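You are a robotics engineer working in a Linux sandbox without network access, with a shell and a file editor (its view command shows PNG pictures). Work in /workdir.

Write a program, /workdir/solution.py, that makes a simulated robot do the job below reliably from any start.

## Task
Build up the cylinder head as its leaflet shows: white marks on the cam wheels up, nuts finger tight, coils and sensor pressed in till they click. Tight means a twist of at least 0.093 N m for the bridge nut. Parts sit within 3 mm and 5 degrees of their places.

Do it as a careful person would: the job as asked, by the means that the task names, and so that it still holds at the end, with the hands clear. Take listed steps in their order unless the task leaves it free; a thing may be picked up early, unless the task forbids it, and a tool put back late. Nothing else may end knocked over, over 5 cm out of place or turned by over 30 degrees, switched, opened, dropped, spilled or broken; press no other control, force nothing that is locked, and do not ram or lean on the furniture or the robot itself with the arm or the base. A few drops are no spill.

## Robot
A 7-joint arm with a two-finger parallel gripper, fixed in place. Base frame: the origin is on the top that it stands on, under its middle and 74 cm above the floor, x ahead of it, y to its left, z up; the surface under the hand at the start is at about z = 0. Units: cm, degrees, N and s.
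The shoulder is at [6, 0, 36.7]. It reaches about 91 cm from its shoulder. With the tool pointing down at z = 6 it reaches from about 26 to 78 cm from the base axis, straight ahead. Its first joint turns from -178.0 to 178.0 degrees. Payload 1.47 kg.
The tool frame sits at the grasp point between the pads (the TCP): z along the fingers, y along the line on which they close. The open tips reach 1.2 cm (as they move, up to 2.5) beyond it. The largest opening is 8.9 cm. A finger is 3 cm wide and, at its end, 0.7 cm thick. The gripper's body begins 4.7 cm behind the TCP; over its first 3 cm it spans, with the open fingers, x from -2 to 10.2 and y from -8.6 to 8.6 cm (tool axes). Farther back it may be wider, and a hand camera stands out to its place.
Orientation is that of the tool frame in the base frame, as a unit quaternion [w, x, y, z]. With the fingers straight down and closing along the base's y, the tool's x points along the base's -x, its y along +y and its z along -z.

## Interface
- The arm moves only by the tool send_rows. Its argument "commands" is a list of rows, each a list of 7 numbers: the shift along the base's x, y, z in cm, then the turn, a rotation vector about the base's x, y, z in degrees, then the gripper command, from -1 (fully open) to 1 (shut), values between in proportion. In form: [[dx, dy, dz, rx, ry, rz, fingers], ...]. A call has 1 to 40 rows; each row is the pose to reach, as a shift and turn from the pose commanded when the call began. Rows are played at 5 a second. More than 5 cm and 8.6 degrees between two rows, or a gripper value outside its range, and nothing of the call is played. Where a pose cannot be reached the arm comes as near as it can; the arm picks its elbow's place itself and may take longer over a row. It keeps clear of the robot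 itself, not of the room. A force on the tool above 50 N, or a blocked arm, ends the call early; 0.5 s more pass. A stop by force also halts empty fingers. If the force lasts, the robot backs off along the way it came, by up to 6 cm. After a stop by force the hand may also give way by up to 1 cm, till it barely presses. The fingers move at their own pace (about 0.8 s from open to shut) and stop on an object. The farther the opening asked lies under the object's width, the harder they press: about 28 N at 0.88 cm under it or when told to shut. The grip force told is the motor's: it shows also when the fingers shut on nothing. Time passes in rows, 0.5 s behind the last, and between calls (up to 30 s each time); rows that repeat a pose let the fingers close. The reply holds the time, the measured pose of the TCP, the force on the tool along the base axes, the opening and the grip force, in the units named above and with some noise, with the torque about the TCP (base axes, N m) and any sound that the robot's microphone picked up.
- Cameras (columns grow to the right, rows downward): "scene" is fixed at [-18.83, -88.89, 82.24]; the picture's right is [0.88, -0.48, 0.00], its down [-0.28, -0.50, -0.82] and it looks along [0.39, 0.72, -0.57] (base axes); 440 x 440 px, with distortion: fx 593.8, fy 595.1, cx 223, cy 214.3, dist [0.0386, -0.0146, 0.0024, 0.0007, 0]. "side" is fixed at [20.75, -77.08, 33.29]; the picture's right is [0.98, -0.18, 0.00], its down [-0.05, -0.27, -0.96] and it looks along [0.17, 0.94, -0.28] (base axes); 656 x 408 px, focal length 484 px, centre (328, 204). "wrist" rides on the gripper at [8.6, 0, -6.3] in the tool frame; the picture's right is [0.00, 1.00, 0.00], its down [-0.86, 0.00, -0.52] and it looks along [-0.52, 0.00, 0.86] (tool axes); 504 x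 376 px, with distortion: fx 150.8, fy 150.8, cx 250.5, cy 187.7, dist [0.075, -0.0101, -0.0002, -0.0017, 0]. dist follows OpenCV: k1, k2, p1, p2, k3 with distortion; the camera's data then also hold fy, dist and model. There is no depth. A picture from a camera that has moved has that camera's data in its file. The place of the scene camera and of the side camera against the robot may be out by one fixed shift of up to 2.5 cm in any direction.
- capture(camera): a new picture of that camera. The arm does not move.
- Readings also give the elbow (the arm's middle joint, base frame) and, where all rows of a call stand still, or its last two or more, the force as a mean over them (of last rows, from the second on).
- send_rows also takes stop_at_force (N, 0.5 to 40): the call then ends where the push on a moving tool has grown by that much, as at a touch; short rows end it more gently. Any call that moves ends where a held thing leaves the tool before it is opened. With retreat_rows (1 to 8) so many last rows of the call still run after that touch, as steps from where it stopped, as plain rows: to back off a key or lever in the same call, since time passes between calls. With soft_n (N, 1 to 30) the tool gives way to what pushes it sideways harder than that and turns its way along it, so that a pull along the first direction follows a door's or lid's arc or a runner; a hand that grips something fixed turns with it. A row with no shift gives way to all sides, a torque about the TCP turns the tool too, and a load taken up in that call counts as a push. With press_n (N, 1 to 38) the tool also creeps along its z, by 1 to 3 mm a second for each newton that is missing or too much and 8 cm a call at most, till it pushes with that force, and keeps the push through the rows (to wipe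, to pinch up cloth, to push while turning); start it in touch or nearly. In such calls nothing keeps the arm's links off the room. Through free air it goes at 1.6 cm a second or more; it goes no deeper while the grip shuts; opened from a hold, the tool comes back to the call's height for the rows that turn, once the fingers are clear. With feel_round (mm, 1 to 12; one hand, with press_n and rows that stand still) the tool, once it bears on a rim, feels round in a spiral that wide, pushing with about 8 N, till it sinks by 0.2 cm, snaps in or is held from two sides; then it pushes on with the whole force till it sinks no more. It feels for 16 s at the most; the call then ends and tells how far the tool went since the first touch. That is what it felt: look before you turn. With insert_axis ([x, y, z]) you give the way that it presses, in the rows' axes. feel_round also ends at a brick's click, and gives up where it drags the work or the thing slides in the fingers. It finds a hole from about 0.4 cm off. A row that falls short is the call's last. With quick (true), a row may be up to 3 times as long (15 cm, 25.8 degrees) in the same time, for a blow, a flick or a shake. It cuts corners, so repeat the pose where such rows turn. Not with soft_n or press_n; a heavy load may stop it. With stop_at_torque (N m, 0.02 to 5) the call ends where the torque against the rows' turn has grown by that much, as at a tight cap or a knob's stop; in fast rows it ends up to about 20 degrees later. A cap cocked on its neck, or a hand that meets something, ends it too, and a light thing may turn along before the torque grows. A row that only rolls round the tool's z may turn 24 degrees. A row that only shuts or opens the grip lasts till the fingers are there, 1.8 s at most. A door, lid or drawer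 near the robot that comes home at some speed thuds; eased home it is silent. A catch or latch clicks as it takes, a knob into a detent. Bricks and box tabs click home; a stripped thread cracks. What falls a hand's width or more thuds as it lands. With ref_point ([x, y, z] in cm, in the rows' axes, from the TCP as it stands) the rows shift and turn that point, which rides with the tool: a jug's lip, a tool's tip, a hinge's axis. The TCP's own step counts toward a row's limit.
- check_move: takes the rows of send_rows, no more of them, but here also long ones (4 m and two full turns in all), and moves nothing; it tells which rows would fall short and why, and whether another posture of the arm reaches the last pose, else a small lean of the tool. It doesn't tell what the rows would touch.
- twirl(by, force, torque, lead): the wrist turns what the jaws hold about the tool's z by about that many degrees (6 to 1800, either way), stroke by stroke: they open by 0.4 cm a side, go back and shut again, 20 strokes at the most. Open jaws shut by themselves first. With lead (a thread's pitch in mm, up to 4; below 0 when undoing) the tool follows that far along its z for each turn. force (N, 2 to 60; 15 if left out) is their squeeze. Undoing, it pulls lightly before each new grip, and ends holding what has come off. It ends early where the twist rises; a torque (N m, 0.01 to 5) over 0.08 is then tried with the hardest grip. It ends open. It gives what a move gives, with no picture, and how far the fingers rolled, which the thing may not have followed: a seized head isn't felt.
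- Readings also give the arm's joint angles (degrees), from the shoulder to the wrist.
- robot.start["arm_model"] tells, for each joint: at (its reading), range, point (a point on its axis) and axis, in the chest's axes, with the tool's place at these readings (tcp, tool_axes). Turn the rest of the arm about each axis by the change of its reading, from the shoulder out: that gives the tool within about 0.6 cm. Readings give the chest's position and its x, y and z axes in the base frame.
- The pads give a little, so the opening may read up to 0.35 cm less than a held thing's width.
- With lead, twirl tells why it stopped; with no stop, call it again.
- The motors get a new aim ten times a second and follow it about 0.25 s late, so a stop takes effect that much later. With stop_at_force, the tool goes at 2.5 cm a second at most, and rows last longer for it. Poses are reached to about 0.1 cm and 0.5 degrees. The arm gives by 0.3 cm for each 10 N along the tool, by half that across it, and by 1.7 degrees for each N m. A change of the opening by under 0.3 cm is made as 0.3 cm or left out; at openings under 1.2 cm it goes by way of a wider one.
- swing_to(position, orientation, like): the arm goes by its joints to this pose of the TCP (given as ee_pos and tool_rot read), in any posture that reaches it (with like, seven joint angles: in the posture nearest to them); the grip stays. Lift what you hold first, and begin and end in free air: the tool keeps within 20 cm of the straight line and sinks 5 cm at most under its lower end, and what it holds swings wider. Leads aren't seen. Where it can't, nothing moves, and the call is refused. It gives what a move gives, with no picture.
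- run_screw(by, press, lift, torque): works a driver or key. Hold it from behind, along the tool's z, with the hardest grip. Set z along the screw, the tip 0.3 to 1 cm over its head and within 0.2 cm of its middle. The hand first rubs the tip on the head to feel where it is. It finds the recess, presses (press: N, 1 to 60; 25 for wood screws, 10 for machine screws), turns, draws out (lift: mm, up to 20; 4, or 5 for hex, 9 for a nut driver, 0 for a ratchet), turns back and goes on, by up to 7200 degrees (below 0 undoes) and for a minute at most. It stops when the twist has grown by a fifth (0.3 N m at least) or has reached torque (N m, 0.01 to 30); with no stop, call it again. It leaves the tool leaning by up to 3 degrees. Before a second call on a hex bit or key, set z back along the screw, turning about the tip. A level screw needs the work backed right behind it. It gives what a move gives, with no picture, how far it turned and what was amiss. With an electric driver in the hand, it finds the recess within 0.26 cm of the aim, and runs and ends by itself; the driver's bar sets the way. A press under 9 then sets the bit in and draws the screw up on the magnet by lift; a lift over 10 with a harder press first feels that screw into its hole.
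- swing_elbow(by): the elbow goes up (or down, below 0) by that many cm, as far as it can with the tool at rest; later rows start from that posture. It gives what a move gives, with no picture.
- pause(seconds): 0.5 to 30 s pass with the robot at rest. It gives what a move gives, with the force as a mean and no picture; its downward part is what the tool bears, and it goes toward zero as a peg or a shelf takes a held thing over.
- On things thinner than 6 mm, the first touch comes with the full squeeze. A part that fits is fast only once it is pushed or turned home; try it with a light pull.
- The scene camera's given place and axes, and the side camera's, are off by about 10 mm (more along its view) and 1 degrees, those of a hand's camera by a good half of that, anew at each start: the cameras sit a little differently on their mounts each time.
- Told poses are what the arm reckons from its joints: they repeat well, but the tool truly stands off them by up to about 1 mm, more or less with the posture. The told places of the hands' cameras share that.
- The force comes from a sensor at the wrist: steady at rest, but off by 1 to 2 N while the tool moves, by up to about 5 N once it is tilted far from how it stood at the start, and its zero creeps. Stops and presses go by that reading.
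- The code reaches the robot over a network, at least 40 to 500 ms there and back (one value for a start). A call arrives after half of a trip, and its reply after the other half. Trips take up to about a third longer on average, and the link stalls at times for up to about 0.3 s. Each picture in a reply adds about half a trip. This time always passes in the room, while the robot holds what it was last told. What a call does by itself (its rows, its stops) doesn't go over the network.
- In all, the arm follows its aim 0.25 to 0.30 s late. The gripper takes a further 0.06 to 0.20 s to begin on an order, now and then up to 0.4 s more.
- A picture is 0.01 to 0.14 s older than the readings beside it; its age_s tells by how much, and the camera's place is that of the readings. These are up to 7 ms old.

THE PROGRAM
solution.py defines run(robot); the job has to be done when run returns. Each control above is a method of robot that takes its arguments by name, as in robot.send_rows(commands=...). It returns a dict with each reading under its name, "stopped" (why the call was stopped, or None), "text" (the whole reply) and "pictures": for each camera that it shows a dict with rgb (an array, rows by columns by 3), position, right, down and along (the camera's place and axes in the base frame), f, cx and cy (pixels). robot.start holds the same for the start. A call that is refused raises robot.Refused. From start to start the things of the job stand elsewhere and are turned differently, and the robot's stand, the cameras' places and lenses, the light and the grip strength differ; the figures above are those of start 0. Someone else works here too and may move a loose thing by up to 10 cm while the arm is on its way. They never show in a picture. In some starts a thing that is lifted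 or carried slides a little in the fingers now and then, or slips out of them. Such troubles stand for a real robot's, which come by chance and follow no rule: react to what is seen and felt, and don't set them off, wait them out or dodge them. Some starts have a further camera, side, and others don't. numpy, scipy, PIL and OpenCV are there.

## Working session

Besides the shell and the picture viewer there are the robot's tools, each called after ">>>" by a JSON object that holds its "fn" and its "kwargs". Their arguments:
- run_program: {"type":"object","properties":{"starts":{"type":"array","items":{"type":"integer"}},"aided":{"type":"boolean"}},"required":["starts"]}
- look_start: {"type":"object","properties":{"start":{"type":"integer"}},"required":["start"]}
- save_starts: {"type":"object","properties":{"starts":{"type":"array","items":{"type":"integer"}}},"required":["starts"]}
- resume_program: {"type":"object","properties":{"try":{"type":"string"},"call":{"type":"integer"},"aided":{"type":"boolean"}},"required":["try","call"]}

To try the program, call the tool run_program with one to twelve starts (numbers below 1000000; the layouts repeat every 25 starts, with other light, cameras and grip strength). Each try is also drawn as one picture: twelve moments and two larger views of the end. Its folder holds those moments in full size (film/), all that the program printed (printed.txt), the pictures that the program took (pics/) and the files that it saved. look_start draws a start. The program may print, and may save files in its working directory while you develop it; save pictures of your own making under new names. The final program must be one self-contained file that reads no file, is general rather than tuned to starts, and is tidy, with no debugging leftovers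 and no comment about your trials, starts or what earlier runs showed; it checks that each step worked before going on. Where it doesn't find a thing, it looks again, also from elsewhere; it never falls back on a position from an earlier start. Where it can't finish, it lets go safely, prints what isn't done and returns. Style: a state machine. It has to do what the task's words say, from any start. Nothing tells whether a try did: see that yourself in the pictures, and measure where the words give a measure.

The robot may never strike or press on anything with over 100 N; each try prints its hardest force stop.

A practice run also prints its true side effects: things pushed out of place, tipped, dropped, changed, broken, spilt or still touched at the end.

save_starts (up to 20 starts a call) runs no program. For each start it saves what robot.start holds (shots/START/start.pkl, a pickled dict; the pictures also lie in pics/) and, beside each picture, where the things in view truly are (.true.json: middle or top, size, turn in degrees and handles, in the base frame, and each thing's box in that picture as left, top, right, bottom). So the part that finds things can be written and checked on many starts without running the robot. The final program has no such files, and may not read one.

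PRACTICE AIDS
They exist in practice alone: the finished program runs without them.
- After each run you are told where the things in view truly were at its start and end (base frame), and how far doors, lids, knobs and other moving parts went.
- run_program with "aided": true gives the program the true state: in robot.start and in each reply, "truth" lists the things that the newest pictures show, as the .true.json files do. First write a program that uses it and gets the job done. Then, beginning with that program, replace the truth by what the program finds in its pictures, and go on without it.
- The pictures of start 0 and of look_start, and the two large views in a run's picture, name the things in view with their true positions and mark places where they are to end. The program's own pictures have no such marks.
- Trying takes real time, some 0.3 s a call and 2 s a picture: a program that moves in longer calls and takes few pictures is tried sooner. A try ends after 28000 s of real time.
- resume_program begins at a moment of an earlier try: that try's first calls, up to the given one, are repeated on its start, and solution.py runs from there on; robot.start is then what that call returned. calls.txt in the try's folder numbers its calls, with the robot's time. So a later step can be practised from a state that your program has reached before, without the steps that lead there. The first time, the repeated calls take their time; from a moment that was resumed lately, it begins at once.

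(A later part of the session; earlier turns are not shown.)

```bash
cd /workdir && sed -n 300,388p src/80_job.py; cat src/64_plans.py
```

```text
        self.scene.picks.append(thing.middle)
        while True:
            way = plan.start.way(plan.grip)
            if way is None:
                raise Setback(f"the {thing.kind.name} is out of reach")
            arm.set_fingers(way.opening)
            if self.arrive(way.empty, way.tool):
                break
            plan.start.reject(plan.grip)
        tool = self.approach(thing, way.empty, way.tool)
        tool = moved(tool, max(0.1 - hand_room(tool, way.opening, [BENCH]), 0) * Z)
        arm.align(moved(tool, 2.0 * unit(way.empty.stops[0][:3, 3] - way.tool[:3, 3])))
        if not arm.get_to(tool):
            plan.grip.cost += 0.5
            self.scene.barred += [tool] * (self.scene.tries_at(thing) > 1)
            self.look_for(thing, "has something in the fingers' way")
        arm.set_fingers(0.0)
        log("  shut", arm.gap, plan.grip.width, arm.pose[:3, 3] - tool[:3, 3], arm.force)
        if abs(arm.gap + 0.05 - plan.grip.width) > 0.4:
            arm.set_fingers(way.opening)
            plan.grip.cost += 0.5
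            self.look_for(thing, "was not gripped as planned")
        self.scene.loose.remove(thing)
        self.scene.mistaken.clear()
        view, held = arm.look(), Thing(thing.kind, thing.pose @ inverse(plan.start.pose) @ way.part)
        self.grip = replace(plan.grip, tool=inverse(pose_as_gripped(held, view, STAND + self.scene.solids())) @ view.tool)
        log_hand(self, view, "ref")
        self.misfits, arm.clicked, carried_by = 0, False, arm.pose[:3, 3] - way.tool[:3, 3]
        arm.trail = [moved(stop, carried_by * [1, 1, 0]) for stop in way.loaded.stops[::-1]]
        arm.retreat()
        return State.CARRY

    def holds(self):
        return self.arm.gap > 0.7

    def look_at_grip(self):
        """Brings the held part's pose in the fingers up to date, and returns the view that shows it."""
        view, kind = self.arm.look(), self.plan.thing.kind
        if not self.holds():
            raise Setback(f"the {kind.name} slipped out")
        log_hand(self, view, "now")
        held = seen_in_fingers(Thing(kind, view.tool @ inverse(self.grip.tool)), view)
        self.grip = replace(self.grip, tool=inverse(held.pose) @ view.tool)
        if abs(self.arm.gap - self.grip.width) > 0.8 or held.score < 0.2:
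            self.misfits = max(self.misfits, MISFITS_TO_DISTRUST)
        return view

    def has_slid(self):
        """Whether the held part sits too differently from what was planned."""
        error = inverse(self.plan.grip.tool) @ self.grip.tool
        return length(error[:3, 3]) > 0.45 or length(turn_between(np.eye(4), error)) > 5

    def carry(self):
        arm, plan, thing = self.arm, self.plan, self.plan.thing
        self.look_at_grip()
        if self.has_slid():
            plan.grip = replace(self.grip, fits=can_fit(thing.kind, self.grip.tool))
        for _ in range(6):
            if not plan.end.way(plan.grip) or not plan.stage and (not plan.grip.fits or self.misfits >= MISFITS_TO_REGRIP):
                thing.pose = arm.pose @ inverse(self.grip.tool)
                detour = staged_transfer(self.scene, thing, None, [plan.grip], None)
                if detour is None:
                    break
                plan.end, plan.stage = detour.end, detour.stage
            self.way = plan.end.way(plan.grip)
            if self.arrive(self.way.loaded, self.way.tool, load_of(thing.kind, self.grip)):
                return State.SET_DOWN if plan.stage else State.INSERT
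            plan.end.reject(plan.grip)
        raise Setback(f"no place was found for the {thing.kind.name}")

    # ----- putting parts down and in -----

    def let_go(self):
        """Opens the fingers, and keeps the empty hand's lane as the way back."""
        arm, self.grip = self.arm, None
        off = (arm.pose[:3, 3] - self.way.tool[:3, 3]) * [1, 1, 0]
        arm.trail = [moved(stop, off) for stop in self.way.empty.stops[::-1]]
        arm.set_fingers(self.way.opening)

    def count_as_fitted(self):
        self.scene.fitted[self.seat] = Thing(self.seat.kind, self.scene.head.pose @ self.seat.pose)
        self.unchecked, self.presses, self.turns = True, 0, 0

    def leave_in_seat(self):
        self.count_as_fitted()
        self.let_go()
        self.arm.retreat()

    def lower_by_feel(self, *stops):


# ---------------------------------------------------------------------------------------------------------
# Deciding how a part gets to its seat
# ---------------------------------------------------------------------------------------------------------

EASY_COST, STAGING_COST = 3.0, 1.5
LEANS, PUSHING_LEANS = (20.0, 35.0, 50.0), (20.0, 35.0, 50.0, 65.0, 75.0)


@dataclass
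class Stage:
    """A way to put a part down: it is let go at `pose`, `height` above the bench, and settles in `rest`.

    One that is put down `on_edge` is tipped onto its face by drawing the barely opened fingers back over it.
    """
    rest: Rest
    pose: np.ndarray
    height: float
    on_edge: bool = False

    def place(self, kind, frame=np.eye(4), obstacles=(), barred=()):
        return Place(kind, frame @ self.pose, list(obstacles), barred, plays=(SNUG, SNUG) if self.on_edge else (WIDE, NARROW))


@dataclass
class Transfer:
    """Picks a part up at one place and takes it to another: its seat or, to be gripped anew, a spot on the bench."""
    thing: Thing
    grip: Grip
    start: Place
    end: Place
    cost: float
    stage: Stage = None


@dataclass
class Push:
    """Sets the shut finger tips behind a point of a part, or on its top, and moves them on by `stroke`."""
    thing: Thing
    contact: np.ndarray
    visit: Visit
    stroke: np.ndarray
    by_top: bool


def source_place(scene, thing, *ignored, tight=False):
    """Where a part is picked up. If that is `tight`, the finger tips may brush what is next to it."""
    lift = max(thing.rest.enclosed - thing.pose[2, 3], 0.0) + (2.2 if thing.kind in CAMS else 0.8)
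    obstacles = [solid.grown(-0.35 * tight) for solid in scene.obstacles(thing, *ignored)]
    return Place(thing.kind, thing.pose, obstacles, scene.barred, lift)


def seat_place(scene, seat, thing):
    return Place(seat.kind, moved(scene.head.pose @ seat.pose, seat.release * Z), scene.obstacles(thing), scene.barred,
                 seat.entry - seat.release + 1.0, seat.kind is NUT)


@lru_cache(maxsize=None)
def stages_of(kind):
    """The ways to put a part down, the ones that leave it most nearly upright first.

    Where the fingers would touch the bench first, it is put on an edge, or let go just above the bench.
    """
    stages = []
    for rest in sorted([kind.rests[0], *kind.upsets], key=lambda rest: -round(rest.pose[2, 2], 2)):
        stages.append(Stage(rest, rest.pose, 0.0))
        for roll in {BRIDGE: (40.0, -40.0), NUT: (35.0,)}.get(kind, ()):
            pose = turn(X, roll) @ rest.pose
            foot = kind.solids[0].at(pose)
            stages.append(Stage(rest, moved(pose, (foot.extent[2] - foot.pose[2, 3]) * Z), 0.0, True))
        stages += [Stage(rest, moved(rest.pose, height * Z), height) for height in (0.5, 1.0)]
    return stages


def makeshift_stages(kind, grip):
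    """Ways to put down a part that is held so that no other will do: upright, or just as it hangs from the hand."""
    for height, pose in itertools.product((0.0, 1.0, 2.5), (np.eye(4), POINTING_DOWN @ inverse(grip.tool))):
        lowest = np.min(apply(pose, kind.balls[:, :3])[:, 2] - kind.balls[:, 3])
        yield Stage(kind.rests[0], moved(pose, (height - lowest) * Z), height)


def free_spots(scene, thing, count):
    """Spots of the bench in easy reach with room for the thing and the hand, the best first."""
    spots, near = scene.area.spots(2.5), (thing.middle + scene.head.middle) / 2 * [1, 1, 0]
    radius = length(spots - SHOULDER * X)
    spots, radius = spots[(radius > 27) & (radius < 64)], radius[(radius > 27) & (radius < 64)]
    solids = scene.obstacles(thing) + STAND
    low = np.minimum(clearance(spots[:, None] + Z, 0.0, solids, 20), scene.area.depth(spots) - 3)
    high = clearance(spots[:, None] + 10 * Z, 0.0, solids, 20)
    scores = 0.5 * np.minimum(low - thing.kind.size, 6) + 0.2 * high - length(spots - near) / 25 - np.abs(radius - 44) / 10
    return spots[low > 3.5][apart(spots[low > 3.5], scores[low > 3.5], 9.0, count)]


def staging_frames(scene, thing, stage, spot):
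    """Frames on the bench, turned every way, that put the stage at the spot with room round the part."""
    kind = thing.kind
    yaws = np.arange(0.0, 360, 360 if kind.is_round and abs(stage.pose[2, 2]) > 0.99 else 45)
    frames = moved(turn(Z, heading(spot - SHOULDER) + yaws) @ shift(*-apply(stage.pose, kind.middle)[:2]), spot)
    room = ball_room(frames @ stage.pose, kind.balls, scene.obstacles(thing) + STAND)
    return frames[(room > 1.0) & (scene.area.depth(apply(frames @ stage.pose, kind.balls[:, :3])).min(-1) > 3)]


def usable(place, grips):
    """The grips with which the hand keeps above the bench at the place."""
    return [grip for grip in grips if len(place.choices(grip))]


def onward_cost(scene, thing, pose, seat, limit):
    """What it costs to take a part on from a pose: to its seat, or else to a stage that leaves it more upright."""
    kind, obstacles = thing.kind, scene.obstacles(thing)
    start = Place(kind, pose, obstacles, scene.barred)
    grips = usable(start, grips_of(kind))
    cost = best_grip(start, seat, [grip for grip in grips if grip.fits], limit)[1]
    for stage in stages_of(kind):
        if np.isinf(cost) and stage.rest.pose[2, 2] > pose[2, 2] + 0.1:
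            suited = usable(stage.place(kind), grips)
            for frame in staging_frames(scene, thing, stage, apply(pose, kind.middle) * [1, 1, 0])[::2] if suited else ():
                cost = min(cost, best_grip(start, stage.place(kind, frame, obstacles, scene.barred), suited, min(cost, limit))[1])
            cost += STAGING_COST
    return cost


def staged_transfer(scene, thing, start, grips, seat):
    """The best transfer, with one of the grips, to a place from which the part can be taken on to its seat (if any).

    Without a `start`, the part is in the hand already.
    """
    kind, obstacles, spots = thing.kind, scene.obstacles(thing), free_spots(scene, thing, 4)
    grips = usable(start, grips) if start else grips
    for stage in [*stages_of(kind), *(() if start else makeshift_stages(kind, grips[0]))]:
        suited = usable(stage.place(kind), grips)
        for spot in spots if suited else ():
            best, limit = None, np.inf
            for frame in staging_frames(scene, thing, stage, spot):
                place = stage.place(kind, frame, obstacles, scene.barred)
                grip, cost = best_grip(start or place, place, suited, limit)
                if grip and seat:
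                    cost = max(cost, onward_cost(scene, thing, frame @ stage.rest.pose, seat, limit))
                if cost < limit:
                    best, limit = Transfer(thing, grip, start, place, cost + STAGING_COST + 2 * stage.height, stage), cost
                if cost < EASY_COST:
                    break
            if best:
                return best
    return None


def tool_turns(leans=LEANS):
    """The tool pointing down, turned every way, upright and leaning."""
    lean, toward, roll = product(leans, np.arange(0.0, 360.0, 30.0), [0.0, 90.0, 180.0, 270.0])
    return np.r_[SPINS, turn(Z, toward) @ turn(Y, lean) @ turn(Z, roll)] @ POINTING_DOWN


def touches(scene, thing, points, stroke, turns):
    """Visits that bring the shut tips to one of the points by a thing, with room for a stroke from there.

    The first points are the better ones.
    """
    place = Place(thing.kind, thing.pose, scene.obstacles(thing))
    corners = apply(turns, lattice(BOTH * PAD_HALF_WIDTH, BOTH * 0.7, tip_reach(0.0)))
    lowest = corners[..., 2:] < corners[..., 2:].min(1, keepdims=True) + 0.01
    tools = moved(turns, points[:, None] - (corners * lowest).sum(1) / lowest.sum(1)).reshape(-1, 4, 4)
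    costs, room = np.repeat(0.1 * np.arange(len(points)), len(turns)), np.full(len(tools), 1.0)
    for share in spread(0, 1, 1.5 / length(stroke)):
        free = room > 0
        room[free] = np.minimum(room[free], hand_room(moved(tools[free], share * stroke), 0.0, place.obstacles) - 0.15)
    room[room > 0] *= hand_room(tools[room > 0], 0.0, place.own + [BENCH]) > 0.1
    for visit in place.visits(tools, 0.0, room, 12, costs):
        track = follow(visit.joints, along([visit.tool, moved(visit.tool, stroke)], 2.0))
        if track is not None and arm_room(track, place.obstacles + [BENCH]).min() > 0:
            yield visit


def holds_in_seat(scene, thing, opening):
    """Visits that put the open fingers round a fitted part; at a cam wheel, best with the camera on its outer side."""
    place, section = Place(thing.kind, thing.pose, scene.obstacles(thing)), SEATED_SECTIONS[thing.kind]
    tools = thing.pose @ np.array([grip.tool for grip in section.grips()])
    room = np.minimum(*(hand_room(tools, gap, place.obstacles) for gap in (opening, section.width)))
    return place.visits(tools, opening, room, 10, (thing.kind in CAMS) * 1.0 * (tools[:, :3, 0] @ thing.pose[:3, 0] > 0))


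def pushed(thing, contacts, offsets):
    """The poses that a thing goes through, sliding and turning, while a point of it is pushed along the bench."""
    track, steps = [np.tile(thing.pose, (len(contacts), 1, 1))], offsets / 8
    for done in range(8):
        points = contacts + done * steps
        levers = np.cross(Z, points - apply(track[-1], thing.kind.middle))
        angles = np.sum(levers * steps, -1) / (length(levers) ** 2 + (0.55 * thing.kind.size) ** 2)
        track.append(moved(circled(track[-1], points, -np.degrees(angles)), steps))
    return np.array(track)


def ease_of_gripping(thing, poses, obstacles):
    """For poses that a thing could be slid to: how much room its grips would have, and how well the arm reaches there."""
    place, grips = Place(thing.kind, thing.pose, []), grips_of(thing.kind)
    tools = inverse(thing.pose) @ np.concatenate([place.choices(grip) @ grip.tool for grip in grips])
    tools = np.random.default_rng(0).permutation(tools)[:40]
    room = hand_room(poses[:, None] @ tools, grips[0].width + NARROW, obstacles).clip(-4, 2)
    radius = length((apply(poses, thing.kind.middle) - SHOULDER)[:, :2])
    return room.max(1) + room.mean(1) - np.maximum(26 - radius, 0) / 5 - np.maximum(radius - 66, 0) / 2


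def pushes(scene, thing):
    """Ways to push the thing to where it is easier to grip, the best first.

    The finger tips go behind it. Where they have no room for that, they draw it a short way by its top.
    """
    obstacles, centres, radii = scene.obstacles(thing), apply(thing.pose, thing.kind.balls[:, :3]), thing.kind.balls[:, 3]
    ball, angle, mode = product(apart(centres, length(centres - thing.middle), 2.5, 8), np.arange(0.0, 360, 22.5), range(3))
    ways, by_top = turn(Z, angle)[:, :3, 0], mode == 2
    normals, offsets = np.where(by_top[:, None], Z, -ways), np.where(mode[:, None], 3.0, 6.0) * ways
    contacts = centres[ball] + radii[ball, None] * normals
    track = pushed(thing, contacts, offsets)
    swept = ball_room(track, thing.kind.balls, obstacles + STAND)
    allowed = np.flatnonzero((clearance((contacts + normals)[:, None], 0.0, thing.solids) > 0.7)
                             & (swept.min(0) > np.minimum(swept[0], 0.3) - 0.3)
                             & (scene.area.depth(apply(track[-1], thing.kind.middle)) > thing.kind.size + 2))
    ease = ease_of_gripping(thing, np.r_[[thing.pose], track[-1, allowed]], obstacles)
    gains = (ease[1:] - ease[0]) * np.where(by_top[allowed], 0.4, 1.0)
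    rise, back = product([-0.65, 0.0, 0.5], [0.6, 1.2, 2.0])
    for k in allowed[np.argsort(-gains)[:np.sum(gains > 0.15)]]:
        points, stroke = contacts[k] + np.outer(rise * radii[ball[k]], Z) - np.outer(back, ways[k]), offsets[k] + ways[k]
        if by_top[k]:
            ridge = np.outer([0, -0.45, 0.45], radii[ball[k]] * lying_axis(thing))
            points, stroke = contacts[k] + 0.4 * Z + np.r_[[-0.25 * ways[k]], ridge], offsets[k] - 0.7 * Z
        for visit in itertools.islice(touches(scene, thing, points, stroke, tool_turns(PUSHING_LEANS)), 1):
            yield Push(thing, contacts[k], visit, stroke, by_top[k])


def push_for(scene, thing):
    """The best push that has not been tried yet, else one that was tried only once, or None.

    Tries made before a close look at the thing do not count.
    """
    tried_once = []
    for push in () if thing.rest.enclosed else pushes(scene, thing):
        tries = sum(length(push.contact - old.contact) < 1.0 and angle_between(push.stroke, old.stroke) < 30
                    for old in scene.pushes if old.thing.examined or not thing.examined)
        if not tries:
            return push
        tried_once += [push] * int(tries == 1)
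    return next(iter(tried_once), None)


def freeing_step(scene, parts):
    """The gentlest step that gets one of the parts, or a neighbour that is in the way, out into the open; or None."""
    neighbours = [other for thing in parts for other in scene.loose
                  if other not in parts and other.kind in SECTIONS and length(other.middle - thing.middle) < 15 + other.kind.size
                  and not any(map(source_place(scene, thing).way, grips_of(thing.kind)))
                  and any(map(source_place(scene, thing, other).way, grips_of(thing.kind)))]
    transfers = (staged_transfer(scene, thing, source_place(scene, thing, tight=tight), grips_of(thing.kind), None)
                 for tight in (False, True) for thing in parts + neighbours
                 if not tight or scene.tries_at(thing) < 3)
    return next(filter(None, itertools.chain(transfers, (push_for(scene, thing) for thing in parts + neighbours))), None)


def clearing_step(scene):
    """A step toward getting a part out of a place where the fitted camshafts would keep the hand from it, or None."""
    cams = [solid for seat in SEATS if seat.kind in CAMS for solid in placed(seat.kind.solids, scene.head.pose @ seat.pose)]
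    for thing in scene.loose:
        if thing.kind in SECTIONS and length(thing.middle - scene.head.middle) < 30:
            start = source_place(scene, thing)
            if not any(map(Place(thing.kind, thing.pose, start.obstacles + cams, lift=start.lift).way, grips_of(thing.kind))):
                if step := freeing_step(scene, [thing]):
                    return step
    return None


def plan_for(scene, seat, regripping):
    """The next step toward filling the seat: a Transfer, a Push, or None.

    Once `regripping` has begun, any way straight to the seat is taken, however awkward.
    """
    grips, end = grips_of(seat.kind), seat_place(scene, seat, None)
    fitting = [grip for grip in grips if grip.fits]
    parts = sorted(scene.parts(seat.kind), key=lambda thing: abs(length(thing.middle - SHOULDER * X) - 42))
    starts, best = {thing: source_place(scene, thing) for thing in parts}, None
    for thing, start in starts.items():
        grip, cost = best_grip(start, end, fitting, best.cost if best else np.inf)
        best = Transfer(thing, grip, start, end, cost) if grip else best
        if cost < EASY_COST:
            return best
    for thing, start in starts.items():
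        if not best or best.cost > EASY_COST + STAGING_COST and not regripping:
            detour = staged_transfer(scene, thing, start, grips, end)
            best = detour if detour and (not best or detour.cost < best.cost) else best
        if best:
            return best
    return freeing_step(scene, parts)
```

View /workdir/runs/056_start350/film.png

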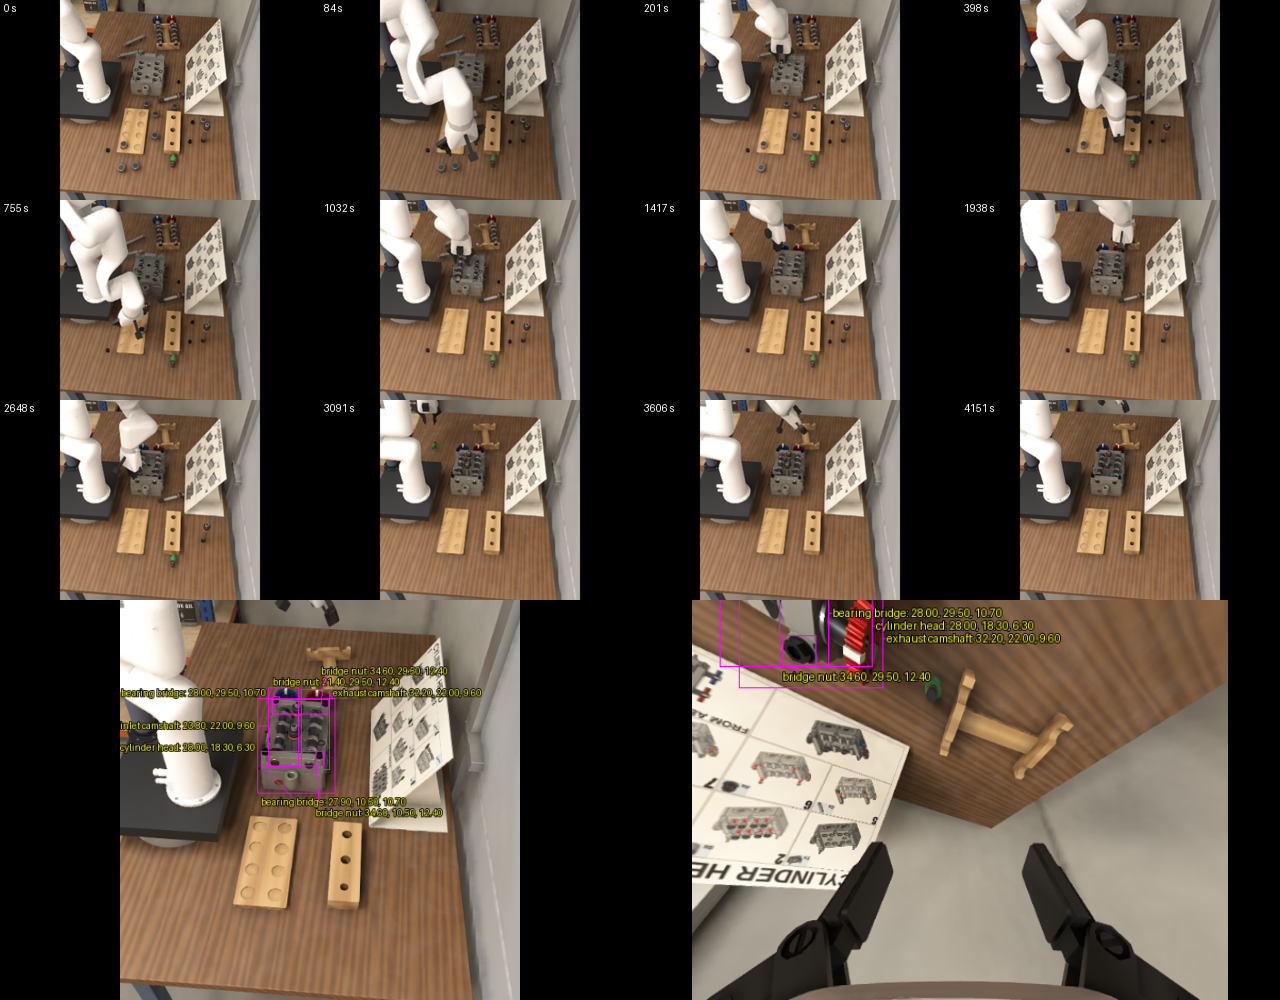

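```bash
cd /workdir && ls runs/056_start350 && ls runs/056_start350/pics | tail -5 && ls runs/056_start350/pics | wc -l && cat dev/vis.py dev/pm.py dev/t331.py && grep -n "left the tool" runs/056_start350/calls.txt | cut -c1-200; tail -5 runs/056_start350/calls.txt | cut -c1-200
```

```text
calls.txt
film
film.png
pics
printed.txt
solution.py
979_wrist.png
983_wrist.json
983_wrist.png
997_wrist.json
997_wrist.png
756
import sys,pickle,time,json,glob
sys.path.insert(0,'/workdir'); sys.path.insert(0,'/workdir/dev')
from core import *
import core
from geo import sheet, pk
np.set_printoptions(linewidth=200,suppress=True,precision=2)
core.log=lambda *a:None; core.log_tilt=lambda *a:''
def draw(view,things,scale=2,crop=None,colour=(255,0,0),blockers=(),size=None):
    pts=[]
    for t in things:
        sh=t.kind; eye=apply(inverse(t.pose),view.eye)
        P=np.concatenate([s.edges(eye,0.55*sh.grain)[0] for s in sh.outlines]); P=P[~hidden(eye,P,[s.grown(-.02) for s in sh.solids])]
        P=apply(t.pose,P); P=P[view.sees(P,blockers)]; pts.append(view.pixels(view.local(P)))
    uv=np.concatenate(pts) if pts else np.zeros((0,2)); im=view.rgb; o=np.zeros(2)
    if crop is not None and len(uv):
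        mid=(uv.min(0)+uv.max(0))/2; h=int(max(np.ptp(uv,axis=0).max()/2+crop,16)); o=np.round(mid-h).astype(int)
        im=cv2.copyMakeBorder(im,400,400,400,400,0)[o[1]+400:o[1]+400+2*h,o[0]+400:o[0]+400+2*h]
        if size: scale=size/(2*h)
    elif crop is not None: return np.zeros((size or 50,size or 50,3),np.uint8)
    im=np.ascontiguousarray(cv2.resize(im,None,fx=scale,fy=scale,interpolation=cv2.INTER_CUBIC))
    for p in (uv-o+.5)*scale-.5: cv2.circle(im,(int(round(p[0]*4)),int(round(p[1]*4))),4,colour,-1,cv2.LINE_AA,2)
    return im
def truth(s):
    T={}
    for f in sorted(glob.glob(f'/workdir/shots/{s%25}/pics/*.true.json')):
        for t in json.load(open(f))['things']: T[(t['name'],tuple(t['centre']))]=t
    return list(T.values())

def survey(s):
    f=glob.glob(f'/workdir/runs/0*_start{s}/survey.pkl')[0]; cam=Camera(CAMERA_MOUNT)
    st=pickle.load(open(f'/workdir/shots/{s}/start.pkl','rb'))
    w,x,y,z=st['tool_rot']; T=shift(*st['ee_pos']); T[:3,:3]=Rotation.from_quat([x,y,z,w]).as_matrix()
    cam.mount=inverse(T)@camera_pose(st['pictures']['wrist'])
    V=[View(p,cam,8.9) for p in pickle.load(open(f,'rb'))]; cam.balance(V); return V
PAL=np.array([(90,50,20),(255,220,0),(130,130,130),(-50,-50,0),(-80,-80,60),(125,125,125),(255,0,0),(0,200,255),(0,255,0),(255,120,255)])/255
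def false(v): return np.clip(np.einsum('chw,ck->hwk',np.array([v.colours[c] for c in Colour],float),PAL),0,255).astype(np.uint8)
KINDS={k.name:k for k in (HEAD,LEAFLET,RACK,TRAY,BOARD,INLET_CAM,EXHAUST_CAM,TAPPET,BRIDGE,NUT,COIL,SENSOR)}
def load(s):
    V=survey2(s) if glob.glob(f'/workdir/runs/0*_start{s}/survey2.pkl') else survey(s); T,c,a=pickle.load(open(f'/workdir/dev/inv{s}.pkl','rb')); V[0].camera.correction=c
    return V,[Thing(KINDS[n],p,KINDS[n].rests[r],sc) for n,p,sc,r in T],Area(a)
def mosaic(V,things,area=None,res=.18,z=1.5,marks=(),lim=None):
    lo,hi=(area.hull.min_bound-3,area.hull.max_bound+3) if lim is None else map(np.array,lim)
    xs=np.arange(hi[0],lo[0],-res); ys=np.arange(hi[1],lo[1],-res); P=lattice(xs,ys,z)
    best=np.zeros(len(P)); im=np.zeros((len(P),3)); big=STAND[:1]+STAND[3:]+[t.solids[0] for t in things if t.kind is LEAFLET]
    for v in V:
        d=P-v.eye; w=(-d[:,2]/length(d))**2/length(d); uv=v.pixels(v.local(P)); ok=v.inside(uv); c,r=(uv*ok[:,None]).astype(int).T
        w=w*ok*(length(d)<v.depths(v.hand+big)[r//2,c//2]); m=w>best; best[m]=w[m]
        g=110/np.median(v.rgb[...,1][v.colours[Colour.BENCH]>200]) if (v.colours[Colour.BENCH]>200).any() else 1
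        im[m]=sample(v.rgb,uv[m])*g
    im=np.ascontiguousarray(np.clip(im,0,255).reshape(len(xs),len(ys),3).astype(np.uint8))
    px=lambda p:np.stack([(hi[1]-p[...,1])/res,(hi[0]-p[...,0])/res],-1).astype(np.int32)
    if area is not None: cv2.polylines(im,[px(area.hull.points[area.hull.vertices])],True,(0,255,0),1)
    for t in things:
        B=t.kind.balls; pts=(apply(t.pose,B[:,:3])[:,None]+ring(1,0,12)*(B[:,3,None,None]+.3)).reshape(-1,3)
        cv2.polylines(im,[cv2.convexHull(px(pts))],True,(0,255,255),1); cv2.putText(im,f'{t.kind.name[0]}{t.score*100:.0f}',tuple(px(t.middle)+[8,0]),0,.36,(255,255,0),1)
    for m in marks: cv2.drawMarker(im,tuple(px(np.array(m))),(255,0,0),1,7,1)
    return im
def views_from(D):
    cam=Camera(D['mount']); V=[]
    for d in D['views']:
        p=dict(rgb=d['rgb'],position=d['told'][:3,3],right=d['told'][:3,0],down=d['told'][:3,1],along=d['told'][:3,2],f=d['focal'][0],fy=d['focal'][1],cx=d['centre'][0],cy=d['centre'][1],dist=d['lens'])
        V.append(View(p,cam,d.get('gap',8.9)))
    cam.balance(V[:8]); return V
def survey2(s): return views_from(pickle.load(open(sorted(glob.glob(f'/workdir/runs/0*_start{s}/survey2.pkl'))[-1],'rb')))
def head_truth(s):
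    h=[t for t in truth(s) if t['name']=='cylinder head'][0]; return shift(*h['centre'][:2],0)@turn(Z,h['yaw'])@shift(-1.7)
def restore(D):
    f=lambda n,p,sc,r:Thing(KINDS[n],p,KINDS[n].rests[r] if isinstance(r,int) else Rest(*r),sc); S=D['scene']; area=Area(S['area']); area.inset=1.0
    sc=Scene(f(*S['head']),f(*S['leaflet']),area); sc.loose=[f(*t) for t in S['loose']]; sc.fitted={SEATS[k]:f(*t) for k,t in S['fitted'].items()}
    return sc,Camera(D['mount'],D['correction'],D['gains'])
def unpack(d,cam):
    p=dict(rgb=d['rgb'],position=d['told'][:3,3],right=d['told'][:3,0],down=d['told'][:3,1],along=d['told'][:3,2],f=d['focal'][0],fy=d['focal'][1],cx=d['centre'][0],cy=d['centre'][1],dist=d['lens'])
    return View(p,cam,d.get('gap',8.9))
def captures(run): return [int(l.split()[0]) for l in open(f'/workdir/runs/{run}/calls.txt') if l.split()[-1]=='capture']
def pic(run,n,cam,gap=8.9):
    from PIL import Image
    fs=sorted(glob.glob(f'/workdir/runs/{run}/pics/*_wrist.json'),key=lambda f:int(f.split('/')[-1].split('_')[0]))[1:]
    f=fs[captures(run).index(n)][:-5]
    p=json.load(open(f+'.json')); p['rgb']=np.array(Image.open(f+'.png').convert('RGB')); return View(p,cam,gap)
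def kth(run,k,cam,gap=8.9):
    from PIL import Image
    fs=sorted(glob.glob(f'/workdir/runs/{run}/pics/*_wrist.json'),key=lambda f:int(f.split('/')[-1].split('_')[0]))[1:]
    f=fs[k][:-5]; p=json.load(open(f+'.json')); p['rgb']=np.array(Image.open(f+'.png').convert('RGB')); return View(p,cam,gap)
import sys,cv2,numpy as np,json
d=sys.argv[1]; ims=[]
for n in sys.argv[2:]:
    im=cv2.imread(f'/workdir/runs/{d}/pics/{int(n):03d}_wrist.png'); j=json.load(open(f'/workdir/runs/{d}/pics/{int(n):03d}_wrist.json'))
    cv2.putText(im,f"{n} {np.round(j['position'],1)}",(5,370),0,0.5,(0,255,255),1); ims.append(im)
ims+=[np.zeros_like(ims[0])]*(-len(ims)%3)
cv2.imwrite('/workdir/v/pm.png',np.vstack([np.hstack(ims[i:i+3]) for i in range(0,len(ims),3)]))
from vis import *
import os
from PIL import Image
D=pickle.load(open('../runs/052_start331/state483.pkl','rb')); sc,cam=restore(D)
def pic(run,n,cam,gap=8.9):
    j=json.load(open(f'../runs/{run}/pics/{n:03d}_wrist.json')); j['rgb']=np.array(Image.open(f'../runs/{run}/pics/{n:03d}_wrist.png').convert('RGB')); return View(j,cam,gap)
N=sorted(int(os.path.basename(f).split('_')[0]) for f in glob.glob('../runs/051_start331/pics/*_wrist.png'))
if __name__=='__main__':
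    P=np.array([[2,-38.3,1.4]]); ims=[]
    for n in N:
        if n<560: continue
        v=pic('051_start331',n,cam); s=v.sees(P,STAND)[0]; d=length(v.eye-P[0])
        hit=v.eye+v.pose[:3,2]*(-v.eye[2]/v.pose[2,2])
        print(n,v.eye.round(),'->',hit[:2].round(),'SEES %.0f'%d if s else '',end=' | ')
2775 4141.2 s pause
2776 4141.2 s capture
2777 4142.7 s send_rows
2778 4143.9 s send_rows
2779 4151.0 s send_rows
```

```bash
cd /workdir && cat src/55_search.py src/57_examine.py src/65_viewpoints.py
```

```text
# ---------------------------------------------------------------------------------------------------------
# Finding things by their colours
# ---------------------------------------------------------------------------------------------------------

class Evidence:
    """What several views together show at points in space, leaving out what known solids hide."""

    def __init__(self, views, solids):
        self.views, self.solids = views, []
        self.depths = [view.depths([solid.grown(0.25) for solid in view.hand]) for view in views]
        self.cover(solids)

    def cover(self, solids):
        self.solids += solids
        grown = [solid.grown(0.25) for solid in solids]
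        self.depths = [np.minimum(depths, view.depths(grown)) for view, depths in zip(self.views, self.depths)]

    def shows(self, colour, points, unseen=0.5):
        """How surely the points show the colour, from 0 to 1."""
        weights = np.full(points.shape[:-1], 6e-5)
        total = unseen * weights
        for view, depths in zip(self.views, self.depths):
            local = view.local(points).astype(np.float32)
            pixels, distance = view.pixels(local), np.sqrt(np.einsum("...i,...i", local, local))
            inside = view.inside(pixels)
            column, row = np.moveaxis((pixels * inside[..., None] + 0.5).astype(np.int32), -1, 0)
            weight = (inside & (distance < depths[row // 2, column // 2])) / distance ** 2
            total, weights = total + weight * view.colours[colour][row, column] / 255, weights + weight
        return total / weights

    def agreement(self, marks, poses):
        """How well the views bear out the marks at each pose, from 0 to 1."""
        scores = np.ones(len(poses))
        for mark in marks:
            shown = self.shows(mark.colour, apply(poses, mark.points), 0.25 * mark.share).mean(-1)
            scores *= np.minimum(shown / mark.share, 1) if mark.present else 1 - shown
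        return scores ** (1 / len(marks))

    def bears_out(self, thing):
        return self.agreement(thing.kind.marks_in(thing.rest), thing.pose[None])[0]


def apart(points, scores, distance, count):
    """Indices of the best points, no two of them nearer than the distance."""
    left, chosen = np.argsort(-scores), []
    while len(left) and len(chosen) < count:
        chosen.append(left[0])
        left = left[length(points[left] - points[left[0]]) > distance]
    return np.array(chosen, int)


def rough_poses(kind, rest, evidence, area, count):
    """The poses, in one way of resting, that agree best with the views on a coarse grid over the area."""
    marks, anchor = kind.marks_in(rest), apply(rest.pose, kind.marks[0].points[0])
    spots = area.spots(kind.grain) + anchor[2] * Z
    if rest.perch:
        spots = spots[clearance(spots[:, None] * [1, 1, 0], 0.0, rest.perch.solids[:1], 99) < 0.7 * kind.size]
    shown = evidence.shows(marks[0].colour, spots, 0.0)
    spots = spots[np.argsort(-shown)[:min(np.sum(shown > 0.35), 1500)]]
    radius = max(length(apply(rest.pose, mark.points)[:, :2] - anchor[:2]).max() for mark in marks)
    yaws = spread(0, 360, np.degrees(1.6 * kind.grain / radius))[:-1] if radius > 3 else [0.0]
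    poses = moved(turn(Z, yaws) @ moved(rest.pose, -anchor), spots[:, None]).reshape(-1, 4, 4)
    scores = np.ones(len(poses))
    for mark in marks:
        thinned = Mark(mark.colour, mark.points[::len(poses) * len(mark.points) // 200000 + 1], mark.present, mark.share)
        scores *= evidence.agreement([thinned], poses) + 0.02
        kept = np.argsort(-scores)[:max(len(poses) // 4, 3000)]
        poses, scores = poses[kept], scores[kept]
    ends = apply(poses, np.array([mark.points[-1] for mark in marks])).reshape(len(poses), 3 * len(marks))
    return poses[apart(ends, scores, 4 * kind.grain, count)], radius


def lying_axis(thing):
    return thing.pose[:3, 2] if thing.kind.is_round and abs(thing.pose[2, 2]) < 0.9 else thing.pose[:3, 0]


def level_frame(thing):
    """A frame at the thing's middle: z up, x along the way that the thing lies."""
    return shift(*thing.middle) @ turn(Z, heading(lying_axis(thing)))


def settle(thing, solids):
    """Lays a thing that leans on nothing just as it has to rest on the bench, since pictures tell its height less well."""
    kind, frame = thing.kind, level_frame(thing)
    resting = min((Thing(kind, rest.pose) for rest in (*kind.rests, *kind.upsets)),
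                  key=lambda other: abs(other.middle[2] - thing.middle[2]) + 4 * abs(other.pose[2, 2] - thing.pose[2, 2]))
    rise, pitch = resting.middle[2] - thing.middle[2], angle_between(lying_axis(resting), Z) - angle_between(lying_axis(thing), Z)
    if rise > -0.5 and abs(pitch) < 6 and ball_room(thing.pose, kind.balls, solids) > 0.5:
        thing.pose = frame @ shift(z=rise) @ turn(Y, pitch) @ inverse(frame) @ thing.pose


def polish(thing, evidence, radius):
    """Moves the thing to where its marks agree best with the views, and tells how well they do."""
    kind, random, frame = thing.kind, np.random.default_rng(0), level_frame(thing)
    reach = np.r_[2 * kind.grain, 2 * kind.grain, thing.rest.slack, np.degrees(3 * kind.grain / radius)]
    best = np.zeros((1, 6))
    for width in (0.45, 0.25, 0.12):
        tries = np.r_[best, np.clip(best[random.integers(len(best), size=120)] + width * random.normal(size=(120, 6)), -1, 1)]
        poses = frame @ nudge(tries * reach) @ inverse(frame) @ thing.pose
        scores = evidence.agreement(kind.marks_in(thing.rest), poses) - 0.02 * np.mean(tries[:, 2:5] ** 2, 1)
        best = tries[np.argsort(-scores)[:10]]
    thing.pose = frame @ nudge(best.mean(0) * reach) @ inverse(frame) @ thing.pose
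    return scores.max()


def candidates(kind, evidence, area, count, perches):
    """Things of the kind that the views suggest in the area, with their scores, the likeliest first."""
    found = []
    for rest in (*kind.rests, *perches):
        poses, radius = rough_poses(kind, rest, evidence, area, count)
        for thing in [Thing(kind, pose, rest) for pose in poses[evidence.agreement(kind.marks_in(rest), poses) > 0.35]]:
            found.append((polish(thing, evidence, radius), thing))
    return sorted(found, key=lambda pair: -pair[0])


class Area:
    """A convex part of the bench, given by points that it holds."""

    def __init__(self, points, margin=0.0):
        around = (np.asarray(points)[:, None, :2] + ring(max(margin, 0.01), 0, 16)[:, :2]).reshape(-1, 2)
        self.hull, self.inset = ConvexHull(around), max(-margin, 0.0)

    def depth(self, points):
        """How far inside its border the points lie."""
        return -(points[..., :2] @ self.hull.equations[:, :2].T + self.hull.equations[:, 2]).max(-1) - self.inset

    def spots(self, step):
        low, high = self.hull.min_bound, self.hull.max_bound
        spots = lattice(spread(low[0], high[0], step), spread(low[1], high[1], step))
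        return spots[self.depth(spots) > 0]


def bench_area(evidence):
    """The part of the bench that the views show within the arm's reach."""
    axis = spread(-100, 100, 1.5)
    spots = lattice(axis + SHOULDER[0], axis)
    wooden = (evidence.shows(Colour.BENCH, spots, 0.0) > 0.6) & (length(spots - SHOULDER * X) < 100)
    wooden = cv2.morphologyEx(wooden.reshape(len(axis), -1).astype(np.uint8), cv2.MORPH_OPEN, np.ones((3, 3), np.uint8))
    return Area(spots[wooden.ravel() > 0], -1.0)


def fit_resting(thing, views, blockers, settled=False):
    """Fits the edges of a thing that rests on the bench; see fit_edges. Once it is `settled`, its height and pitch stay."""
    grain, slack = thing.kind.grain * (1.2 if settled else 1.0), np.multiply(thing.rest.slack, Y if settled else 1)
    yaw = 0.0 if thing.kind.is_round and abs(thing.pose[2, 2]) > 0.9 else np.degrees(2 * grain / thing.kind.size)
    return fit_edges(thing, views, np.r_[grain, grain, slack, yaw], level_frame(thing), blockers)


def overlap(thing, solids):
    """How deep the thing reaches into the solids, apart from the end of it that stands in a holder."""
    centres, radii = apply(thing.pose, thing.kind.balls[:, :3]), thing.kind.balls[:, 3]
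    free = centres[:, 2] > thing.rest.enclosed
    return -clearance(centres[free], radii[free], solids, 0.0)


def has_room(thing, solids, leeway=0.9):
    return bool(overlap(thing, solids) < leeway)


def find(kind, evidence, area, count=1, perches=()):
    """Up to `count` things of the kind that both colours and edges bear out; each gets its `score`.

    `perches` are further rests to look for them in.
    """
    likely, found = [], []
    for colours, thing in candidates(kind, evidence, area, count + 3, perches):
        if colours > 0.5 and len(likely) < 2 * count + 4 and has_room(thing, evidence.solids, 1.6):
            edges = fit_resting(thing, evidence.views, evidence.solids) or 0.0
            thing.score = evidence.bears_out(thing) * (0.5 + 0.5 * edges)
            likely += [thing] * has_room(thing, evidence.solids)
    for thing in sorted(likely, key=lambda thing: -thing.score):
        if len(found) < count and all(overlap(thing, other.solids) < 0.4 for other in found):
            found.append(thing)
    return found


def share_showing(colour, points, views, blockers, farthest):
    """The share of the points in sight that show the colour, or None if too few of them are in sight."""
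    total, count = 0.0, 0
    for view in views:
        near = points[length(points - view.eye) < farthest]
        seen = near[view.sees(near, [solid.grown(0.4) for solid in blockers])]
        total += np.sum(sample(view.colours[colour], view.pixels(view.local(seen)))) / 255 if len(seen) else 0
        count += len(seen)
    return total / count if count >= len(points) else None


def is_gone(thing, views, blockers):
    """Whether the views show the bare bench where it is thought to be."""
    bare = False
    for mark in [mark for mark in thing.kind.marks if mark.present]:
        own, bench = (share_showing(colour, apply(thing.pose, mark.points), views, blockers, 60 * thing.kind.grain)
                      for colour in (mark.colour, Colour.BENCH))
        if own is not None and own > 0.4 * mark.share:
            return False
        bare |= own is not None and own < 0.25 * mark.share and bench > 0.6
    return bare


def calibrate(head, views, blockers):
    """Fits the head and the camera's correction together, and tells what share of the head's edges is found."""
    camera, rough, results = views[0].camera, head.pose, []
    for depth in (0.0, -1.4, 1.4):
        head.pose, camera.correction = rough, shift(z=depth)
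        for scale in (1.0, 0.5):
            edges = fit_edges(head, views, scale * np.array([1.2, 1.2, 0, 0, 0, 3]), None, blockers,
                              scale * np.array([0.8, 0.8, 0.9, 1.4, 1.4, 1.4]))
        results.append((edges or 0.0, head.pose, camera.correction))
    _, head.pose, camera.correction = max(results, key=lambda result: result[0])
    boss = replace(HEAD, outlines=HEAD.outlines[-2:])
    head.pose = max((head.pose, head.pose @ turn(Z, 180.0)),
                    key=lambda pose: fit_edges(Thing(boss, pose), views, np.zeros(6), None, blockers) or 0.0)
    return fit_edges(head, views, [0.3, 0.3, 0, 0, 0, 0.6], None, blockers, [0.2, 0.2, 0.2, 0.4, 0.4, 0.4]) or 0.0


# ---------------------------------------------------------------------------------------------------------
# Close looks: which way up a part lies, and how a fitted one sits
# ---------------------------------------------------------------------------------------------------------

SHIM_UNEVENNESS = 0.06


def ways_to_lie(thing, solids, upset):
    """Guesses at how a part lies where it was seen: each way up, turned each way, on the bench or on what is there.

    It can only be upside down if a part of its kind has been `upset`. On the head it can only be rolled otherwise.
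    """
    kind, bearing = thing.kind, heading(level_frame(thing)[:3, 0])
    if thing.rest.on_head:
        for roll in np.arange(0.0, 360, 360 if kind.is_round else 30):
            yield Thing(kind, thing.pose @ turn(X, roll), replace(thing.rest, slack=(0.3, 15, 2)))
        return
    ground = 20 - min(solid.entry(thing.middle * [1, 1, 0] + 20 * Z, -Z[None])[0] for solid in solids + [BENCH] if not solid.round)
    leaning = ball_room(thing.pose, kind.balls, solids) < 0.5
    rests = [rest for rest in (*kind.rests, *kind.upsets) if upset or rest.pose[2, 2] > -0.9]
    for height, rest in itertools.product(np.unique([0.0, round(ground, 1)]), rests):
        standing = kind.is_round and abs(rest.pose[2, 2]) > 0.9
        slack = np.add(rest.slack, np.array([0.5, 12 * (standing or not kind.is_round), 12]) * (leaning or height > 0))
        for yaw in np.arange(0.0, 360, 360 if standing else 30 if kind.size < 3.5 else 180):
            pose = turn(Z, bearing + yaw) @ moved(rest.pose, height * Z)
            yield Thing(kind, moved(pose, (thing.middle - apply(pose, kind.middle)) * [1, 1, 0]), replace(rest, slack=slack))


def in_each_view(thing, views, blockers):
    """For each view that shows the thing: the view, the pose that suits it alone best, and the share of edges found."""
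    for view in views:
        seen = Thing(thing.kind, thing.pose)
        edges = fit_edges(seen, [view], [0.08, 0.08, 0.08, 0, 0, 0], None, blockers)
        if edges is not None:
            yield view, seen.pose, edges


def likeness(thing, views, blockers):
    """How well the views bear out the details of a thing at its pose, from 0 to 1; less if only its outline is in sight."""
    detail = Thing(thing.kind.detail or thing.kind, thing.pose)
    edges = np.mean([edges for _, _, edges in in_each_view(detail, views, blockers)]
                    or [0.6 * edges for _, _, edges in in_each_view(thing, views, blockers)] or [0.0])
    for mark in detail.kind.marks if thing.kind.detail else ():
        shown = share_showing(mark.colour, apply(thing.pose, mark.points), views, blockers, 60) or 0.0
        edges = (edges + min(shown / mark.share, 1)) / 2
    return edges


def unevenness(tappet, face, views, blockers):
    """How unevenly one of a tappet's ends is shaded: its flat shim hardly, its hollow much."""
    disc, found = np.r_[ring(0.9, 0, 16), ring(0.6, 0, 10), ring(0.3, 0, 5)], []
    for view, pose, _ in in_each_view(tappet, views, blockers):
        end = pose @ face
        shown = disc[view.sees(apply(end, disc), blockers)]
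        if angle_between(view.eye - end[:3, 3], end[:3, 2]) < 68 and len(shown) > 0.7 * len(disc):
            shades = sample(cv2.blur(view.rgb, (3, 3)), view.pixels(view.local(apply(end, shown)))).mean(-1)
            slope = shown + Z
            found.append(np.std(shades - slope @ np.linalg.lstsq(slope, shades, rcond=None)[0]) / (shades.mean() + 10))
    return np.median(found) if found else SHIM_UNEVENNESS


def as_it_lies(thing, views, solids, upset):
    """The way of lying that the views bear out best, as a thing whose score is its likeness."""
    blockers, tried = STAND + solids, []
    for guess in ways_to_lie(thing, solids, upset):
        tried.append((fit_resting(guess, views, blockers) or 0.0, guess))
    tried = sorted(tried, key=lambda pair: -pair[0])[:12]
    for _, guess in tried:
        guess.score = likeness(guess, views, blockers)
    best = max(tried, key=lambda pair: pair[0] + 2 * pair[1].score)[1]
    if best.kind is TAPPET and (upset or abs(best.pose[2, 2]) < 0.9):
        top, foot = (unevenness(best, face, views, blockers) for face in (shift(z=2.6), flipped(0.0)))
        log("  ends", top, foot)
        best.pose = best.pose @ flipped(2.6) if top > foot else best.pose
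    best.rest = replace(best.rest, slack=np.minimum(best.rest.slack, 0 if best.kind.is_round else 5))
    settle(best, blockers)
    return best


def mark_angle(cam, view, blockers):
    """The angle about a fitted camshaft's axis by which its white mark is off the top; None if the view does not tell."""
    frame, rolls, best, angle = cam.pose @ shift(-11.55), np.arange(-180.0, 180.0, 3.0), 0.45, None
    face = apply(cam.pose @ turn(X, rolls), lattice(-12.15, [-0.3, 0, 0.3], [2.45, 2.6, 2.75])).reshape(-1, 3)
    whiteness = sample(view.rgb, view.pixels(view.local(face))).min(-1) * view.sees(face, blockers)
    whitest = rolls[np.argmax(whiteness.reshape(len(rolls), -1).mean(1) * (1 - np.abs(rolls) / 600))]
    for guess in whitest + np.array([0.0, -9.0, 9.0]):
        wheel = Thing(cam.kind.detail, cam.pose @ turn(X, guess))
        edges = fit_edges(wheel, [view], [0.25, 0.12, 0.08, 8, 0, 0], frame, blockers) or 0.0
        if edges > best:
            best, angle = edges + 0.03, float(turn_between(frame, wheel.pose) @ frame[:3, 0])
    log("  mark", cam.kind.name[:2], angle, best, log_tilt(cam))
    return angle


# ---------------------------------------------------------------------------------------------------------
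# Choosing where to look from
# ---------------------------------------------------------------------------------------------------------

def viewpoints(places, yaws, obstacles):
    """Postures that have room, with the tool pointing down over the places and turned by each of the yaws."""
    tools = moved(turn(Z, np.asarray(yaws, float)) @ POINTING_DOWN, places[:, None]).reshape(-1, 4, 4)
    tools = tools[hand_room(tools, FULL_GAP, obstacles) > SWING_MARGIN]
    if not len(tools):
        return np.zeros((0, 7))
    joints, costs = best_postures(tools, obstacles, tries=2)
    return joints[(costs < 1.5) & (arm_room(joints, obstacles) > 1.0)]


def sight(camera, points, blockers):
    """How well a camera at that pose would show the points: 1 from 30 cm straight above, 0 if not at all."""
    local, rays = apply(inverse(camera), points), points - camera[:3, 3]
    framed = (np.abs(local[:, 0]) < 1.3 * local[:, 2]) & (local[:, 1] > -local[:, 2]) & (local[:, 1] < 0.2 * local[:, 2])
    quality = framed * np.minimum(30 / length(rays), 1.3) ** 2 * np.sqrt(np.clip(-unit(rays)[:, 2], 0, 1))
    quality[framed] *= ~hidden(camera[:3, 3], points[framed], blockers)
    return quality


def covering_postures(choices, points, blockers, views, most):
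    """Picks the postures from which the points show best, as far as the views so far leave something to see."""
    sights = np.array([sight(tool_pose(joints) @ CAMERA_MOUNT, points, blockers) for joints in choices])
    unseen = np.exp(-sum((sight(view.pose, points, blockers) for view in views), np.zeros(len(points))))
    chosen = []
    while len(chosen) < min(most, len(choices)):
        gains = (1 - np.exp(-sights)) @ unseen ** 2
        gains[chosen] = 0
        if gains.max() <= 0:
            break
        chosen.append(int(np.argmax(gains)))
        unseen = unseen * np.exp(-sights[chosen[-1]])
    return choices[chosen]


def close_viewpoints(scene, thing, focus, direction, nearest):
    """Visits that show a point of a thing from that direction, the nearest first."""
    place, turns = Place(thing.kind, thing.pose, scene.obstacles()), tool_turns()
    seen = -direction @ (turns @ CAMERA_MOUNT)[:, :3, :3]
    turns = turns[(np.abs(seen[:, 0]) < 0.8 * seen[:, 2]) & (seen[:, 1] > -0.75 * seen[:, 2]) & (seen[:, 1] < 0.3 * seen[:, 2])]
    for distance in nearest + np.array([0.0, 2, 5, 9]):
        eye = focus + distance * direction
        if len(turns) and not hidden(eye, focus[None] + 0.3 * direction, scene.obstacles(thing) + STAND)[0]:
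            tools = moved(turns, eye - (turns @ CAMERA_MOUNT)[:, :3, 3])
            yield from place.visits(tools, FULL_GAP, hand_room(tools, FULL_GAP, place.obstacles + [BENCH]) - 1.0, 3)


def tour(start, stops):
    """The postures in an order that keeps the swings short."""
    left, order = list(stops), [start]
    while left:
        order.append(left.pop(int(np.argmin(joint_distance(np.array(left), order[-1])))))
    return order[1:]
```

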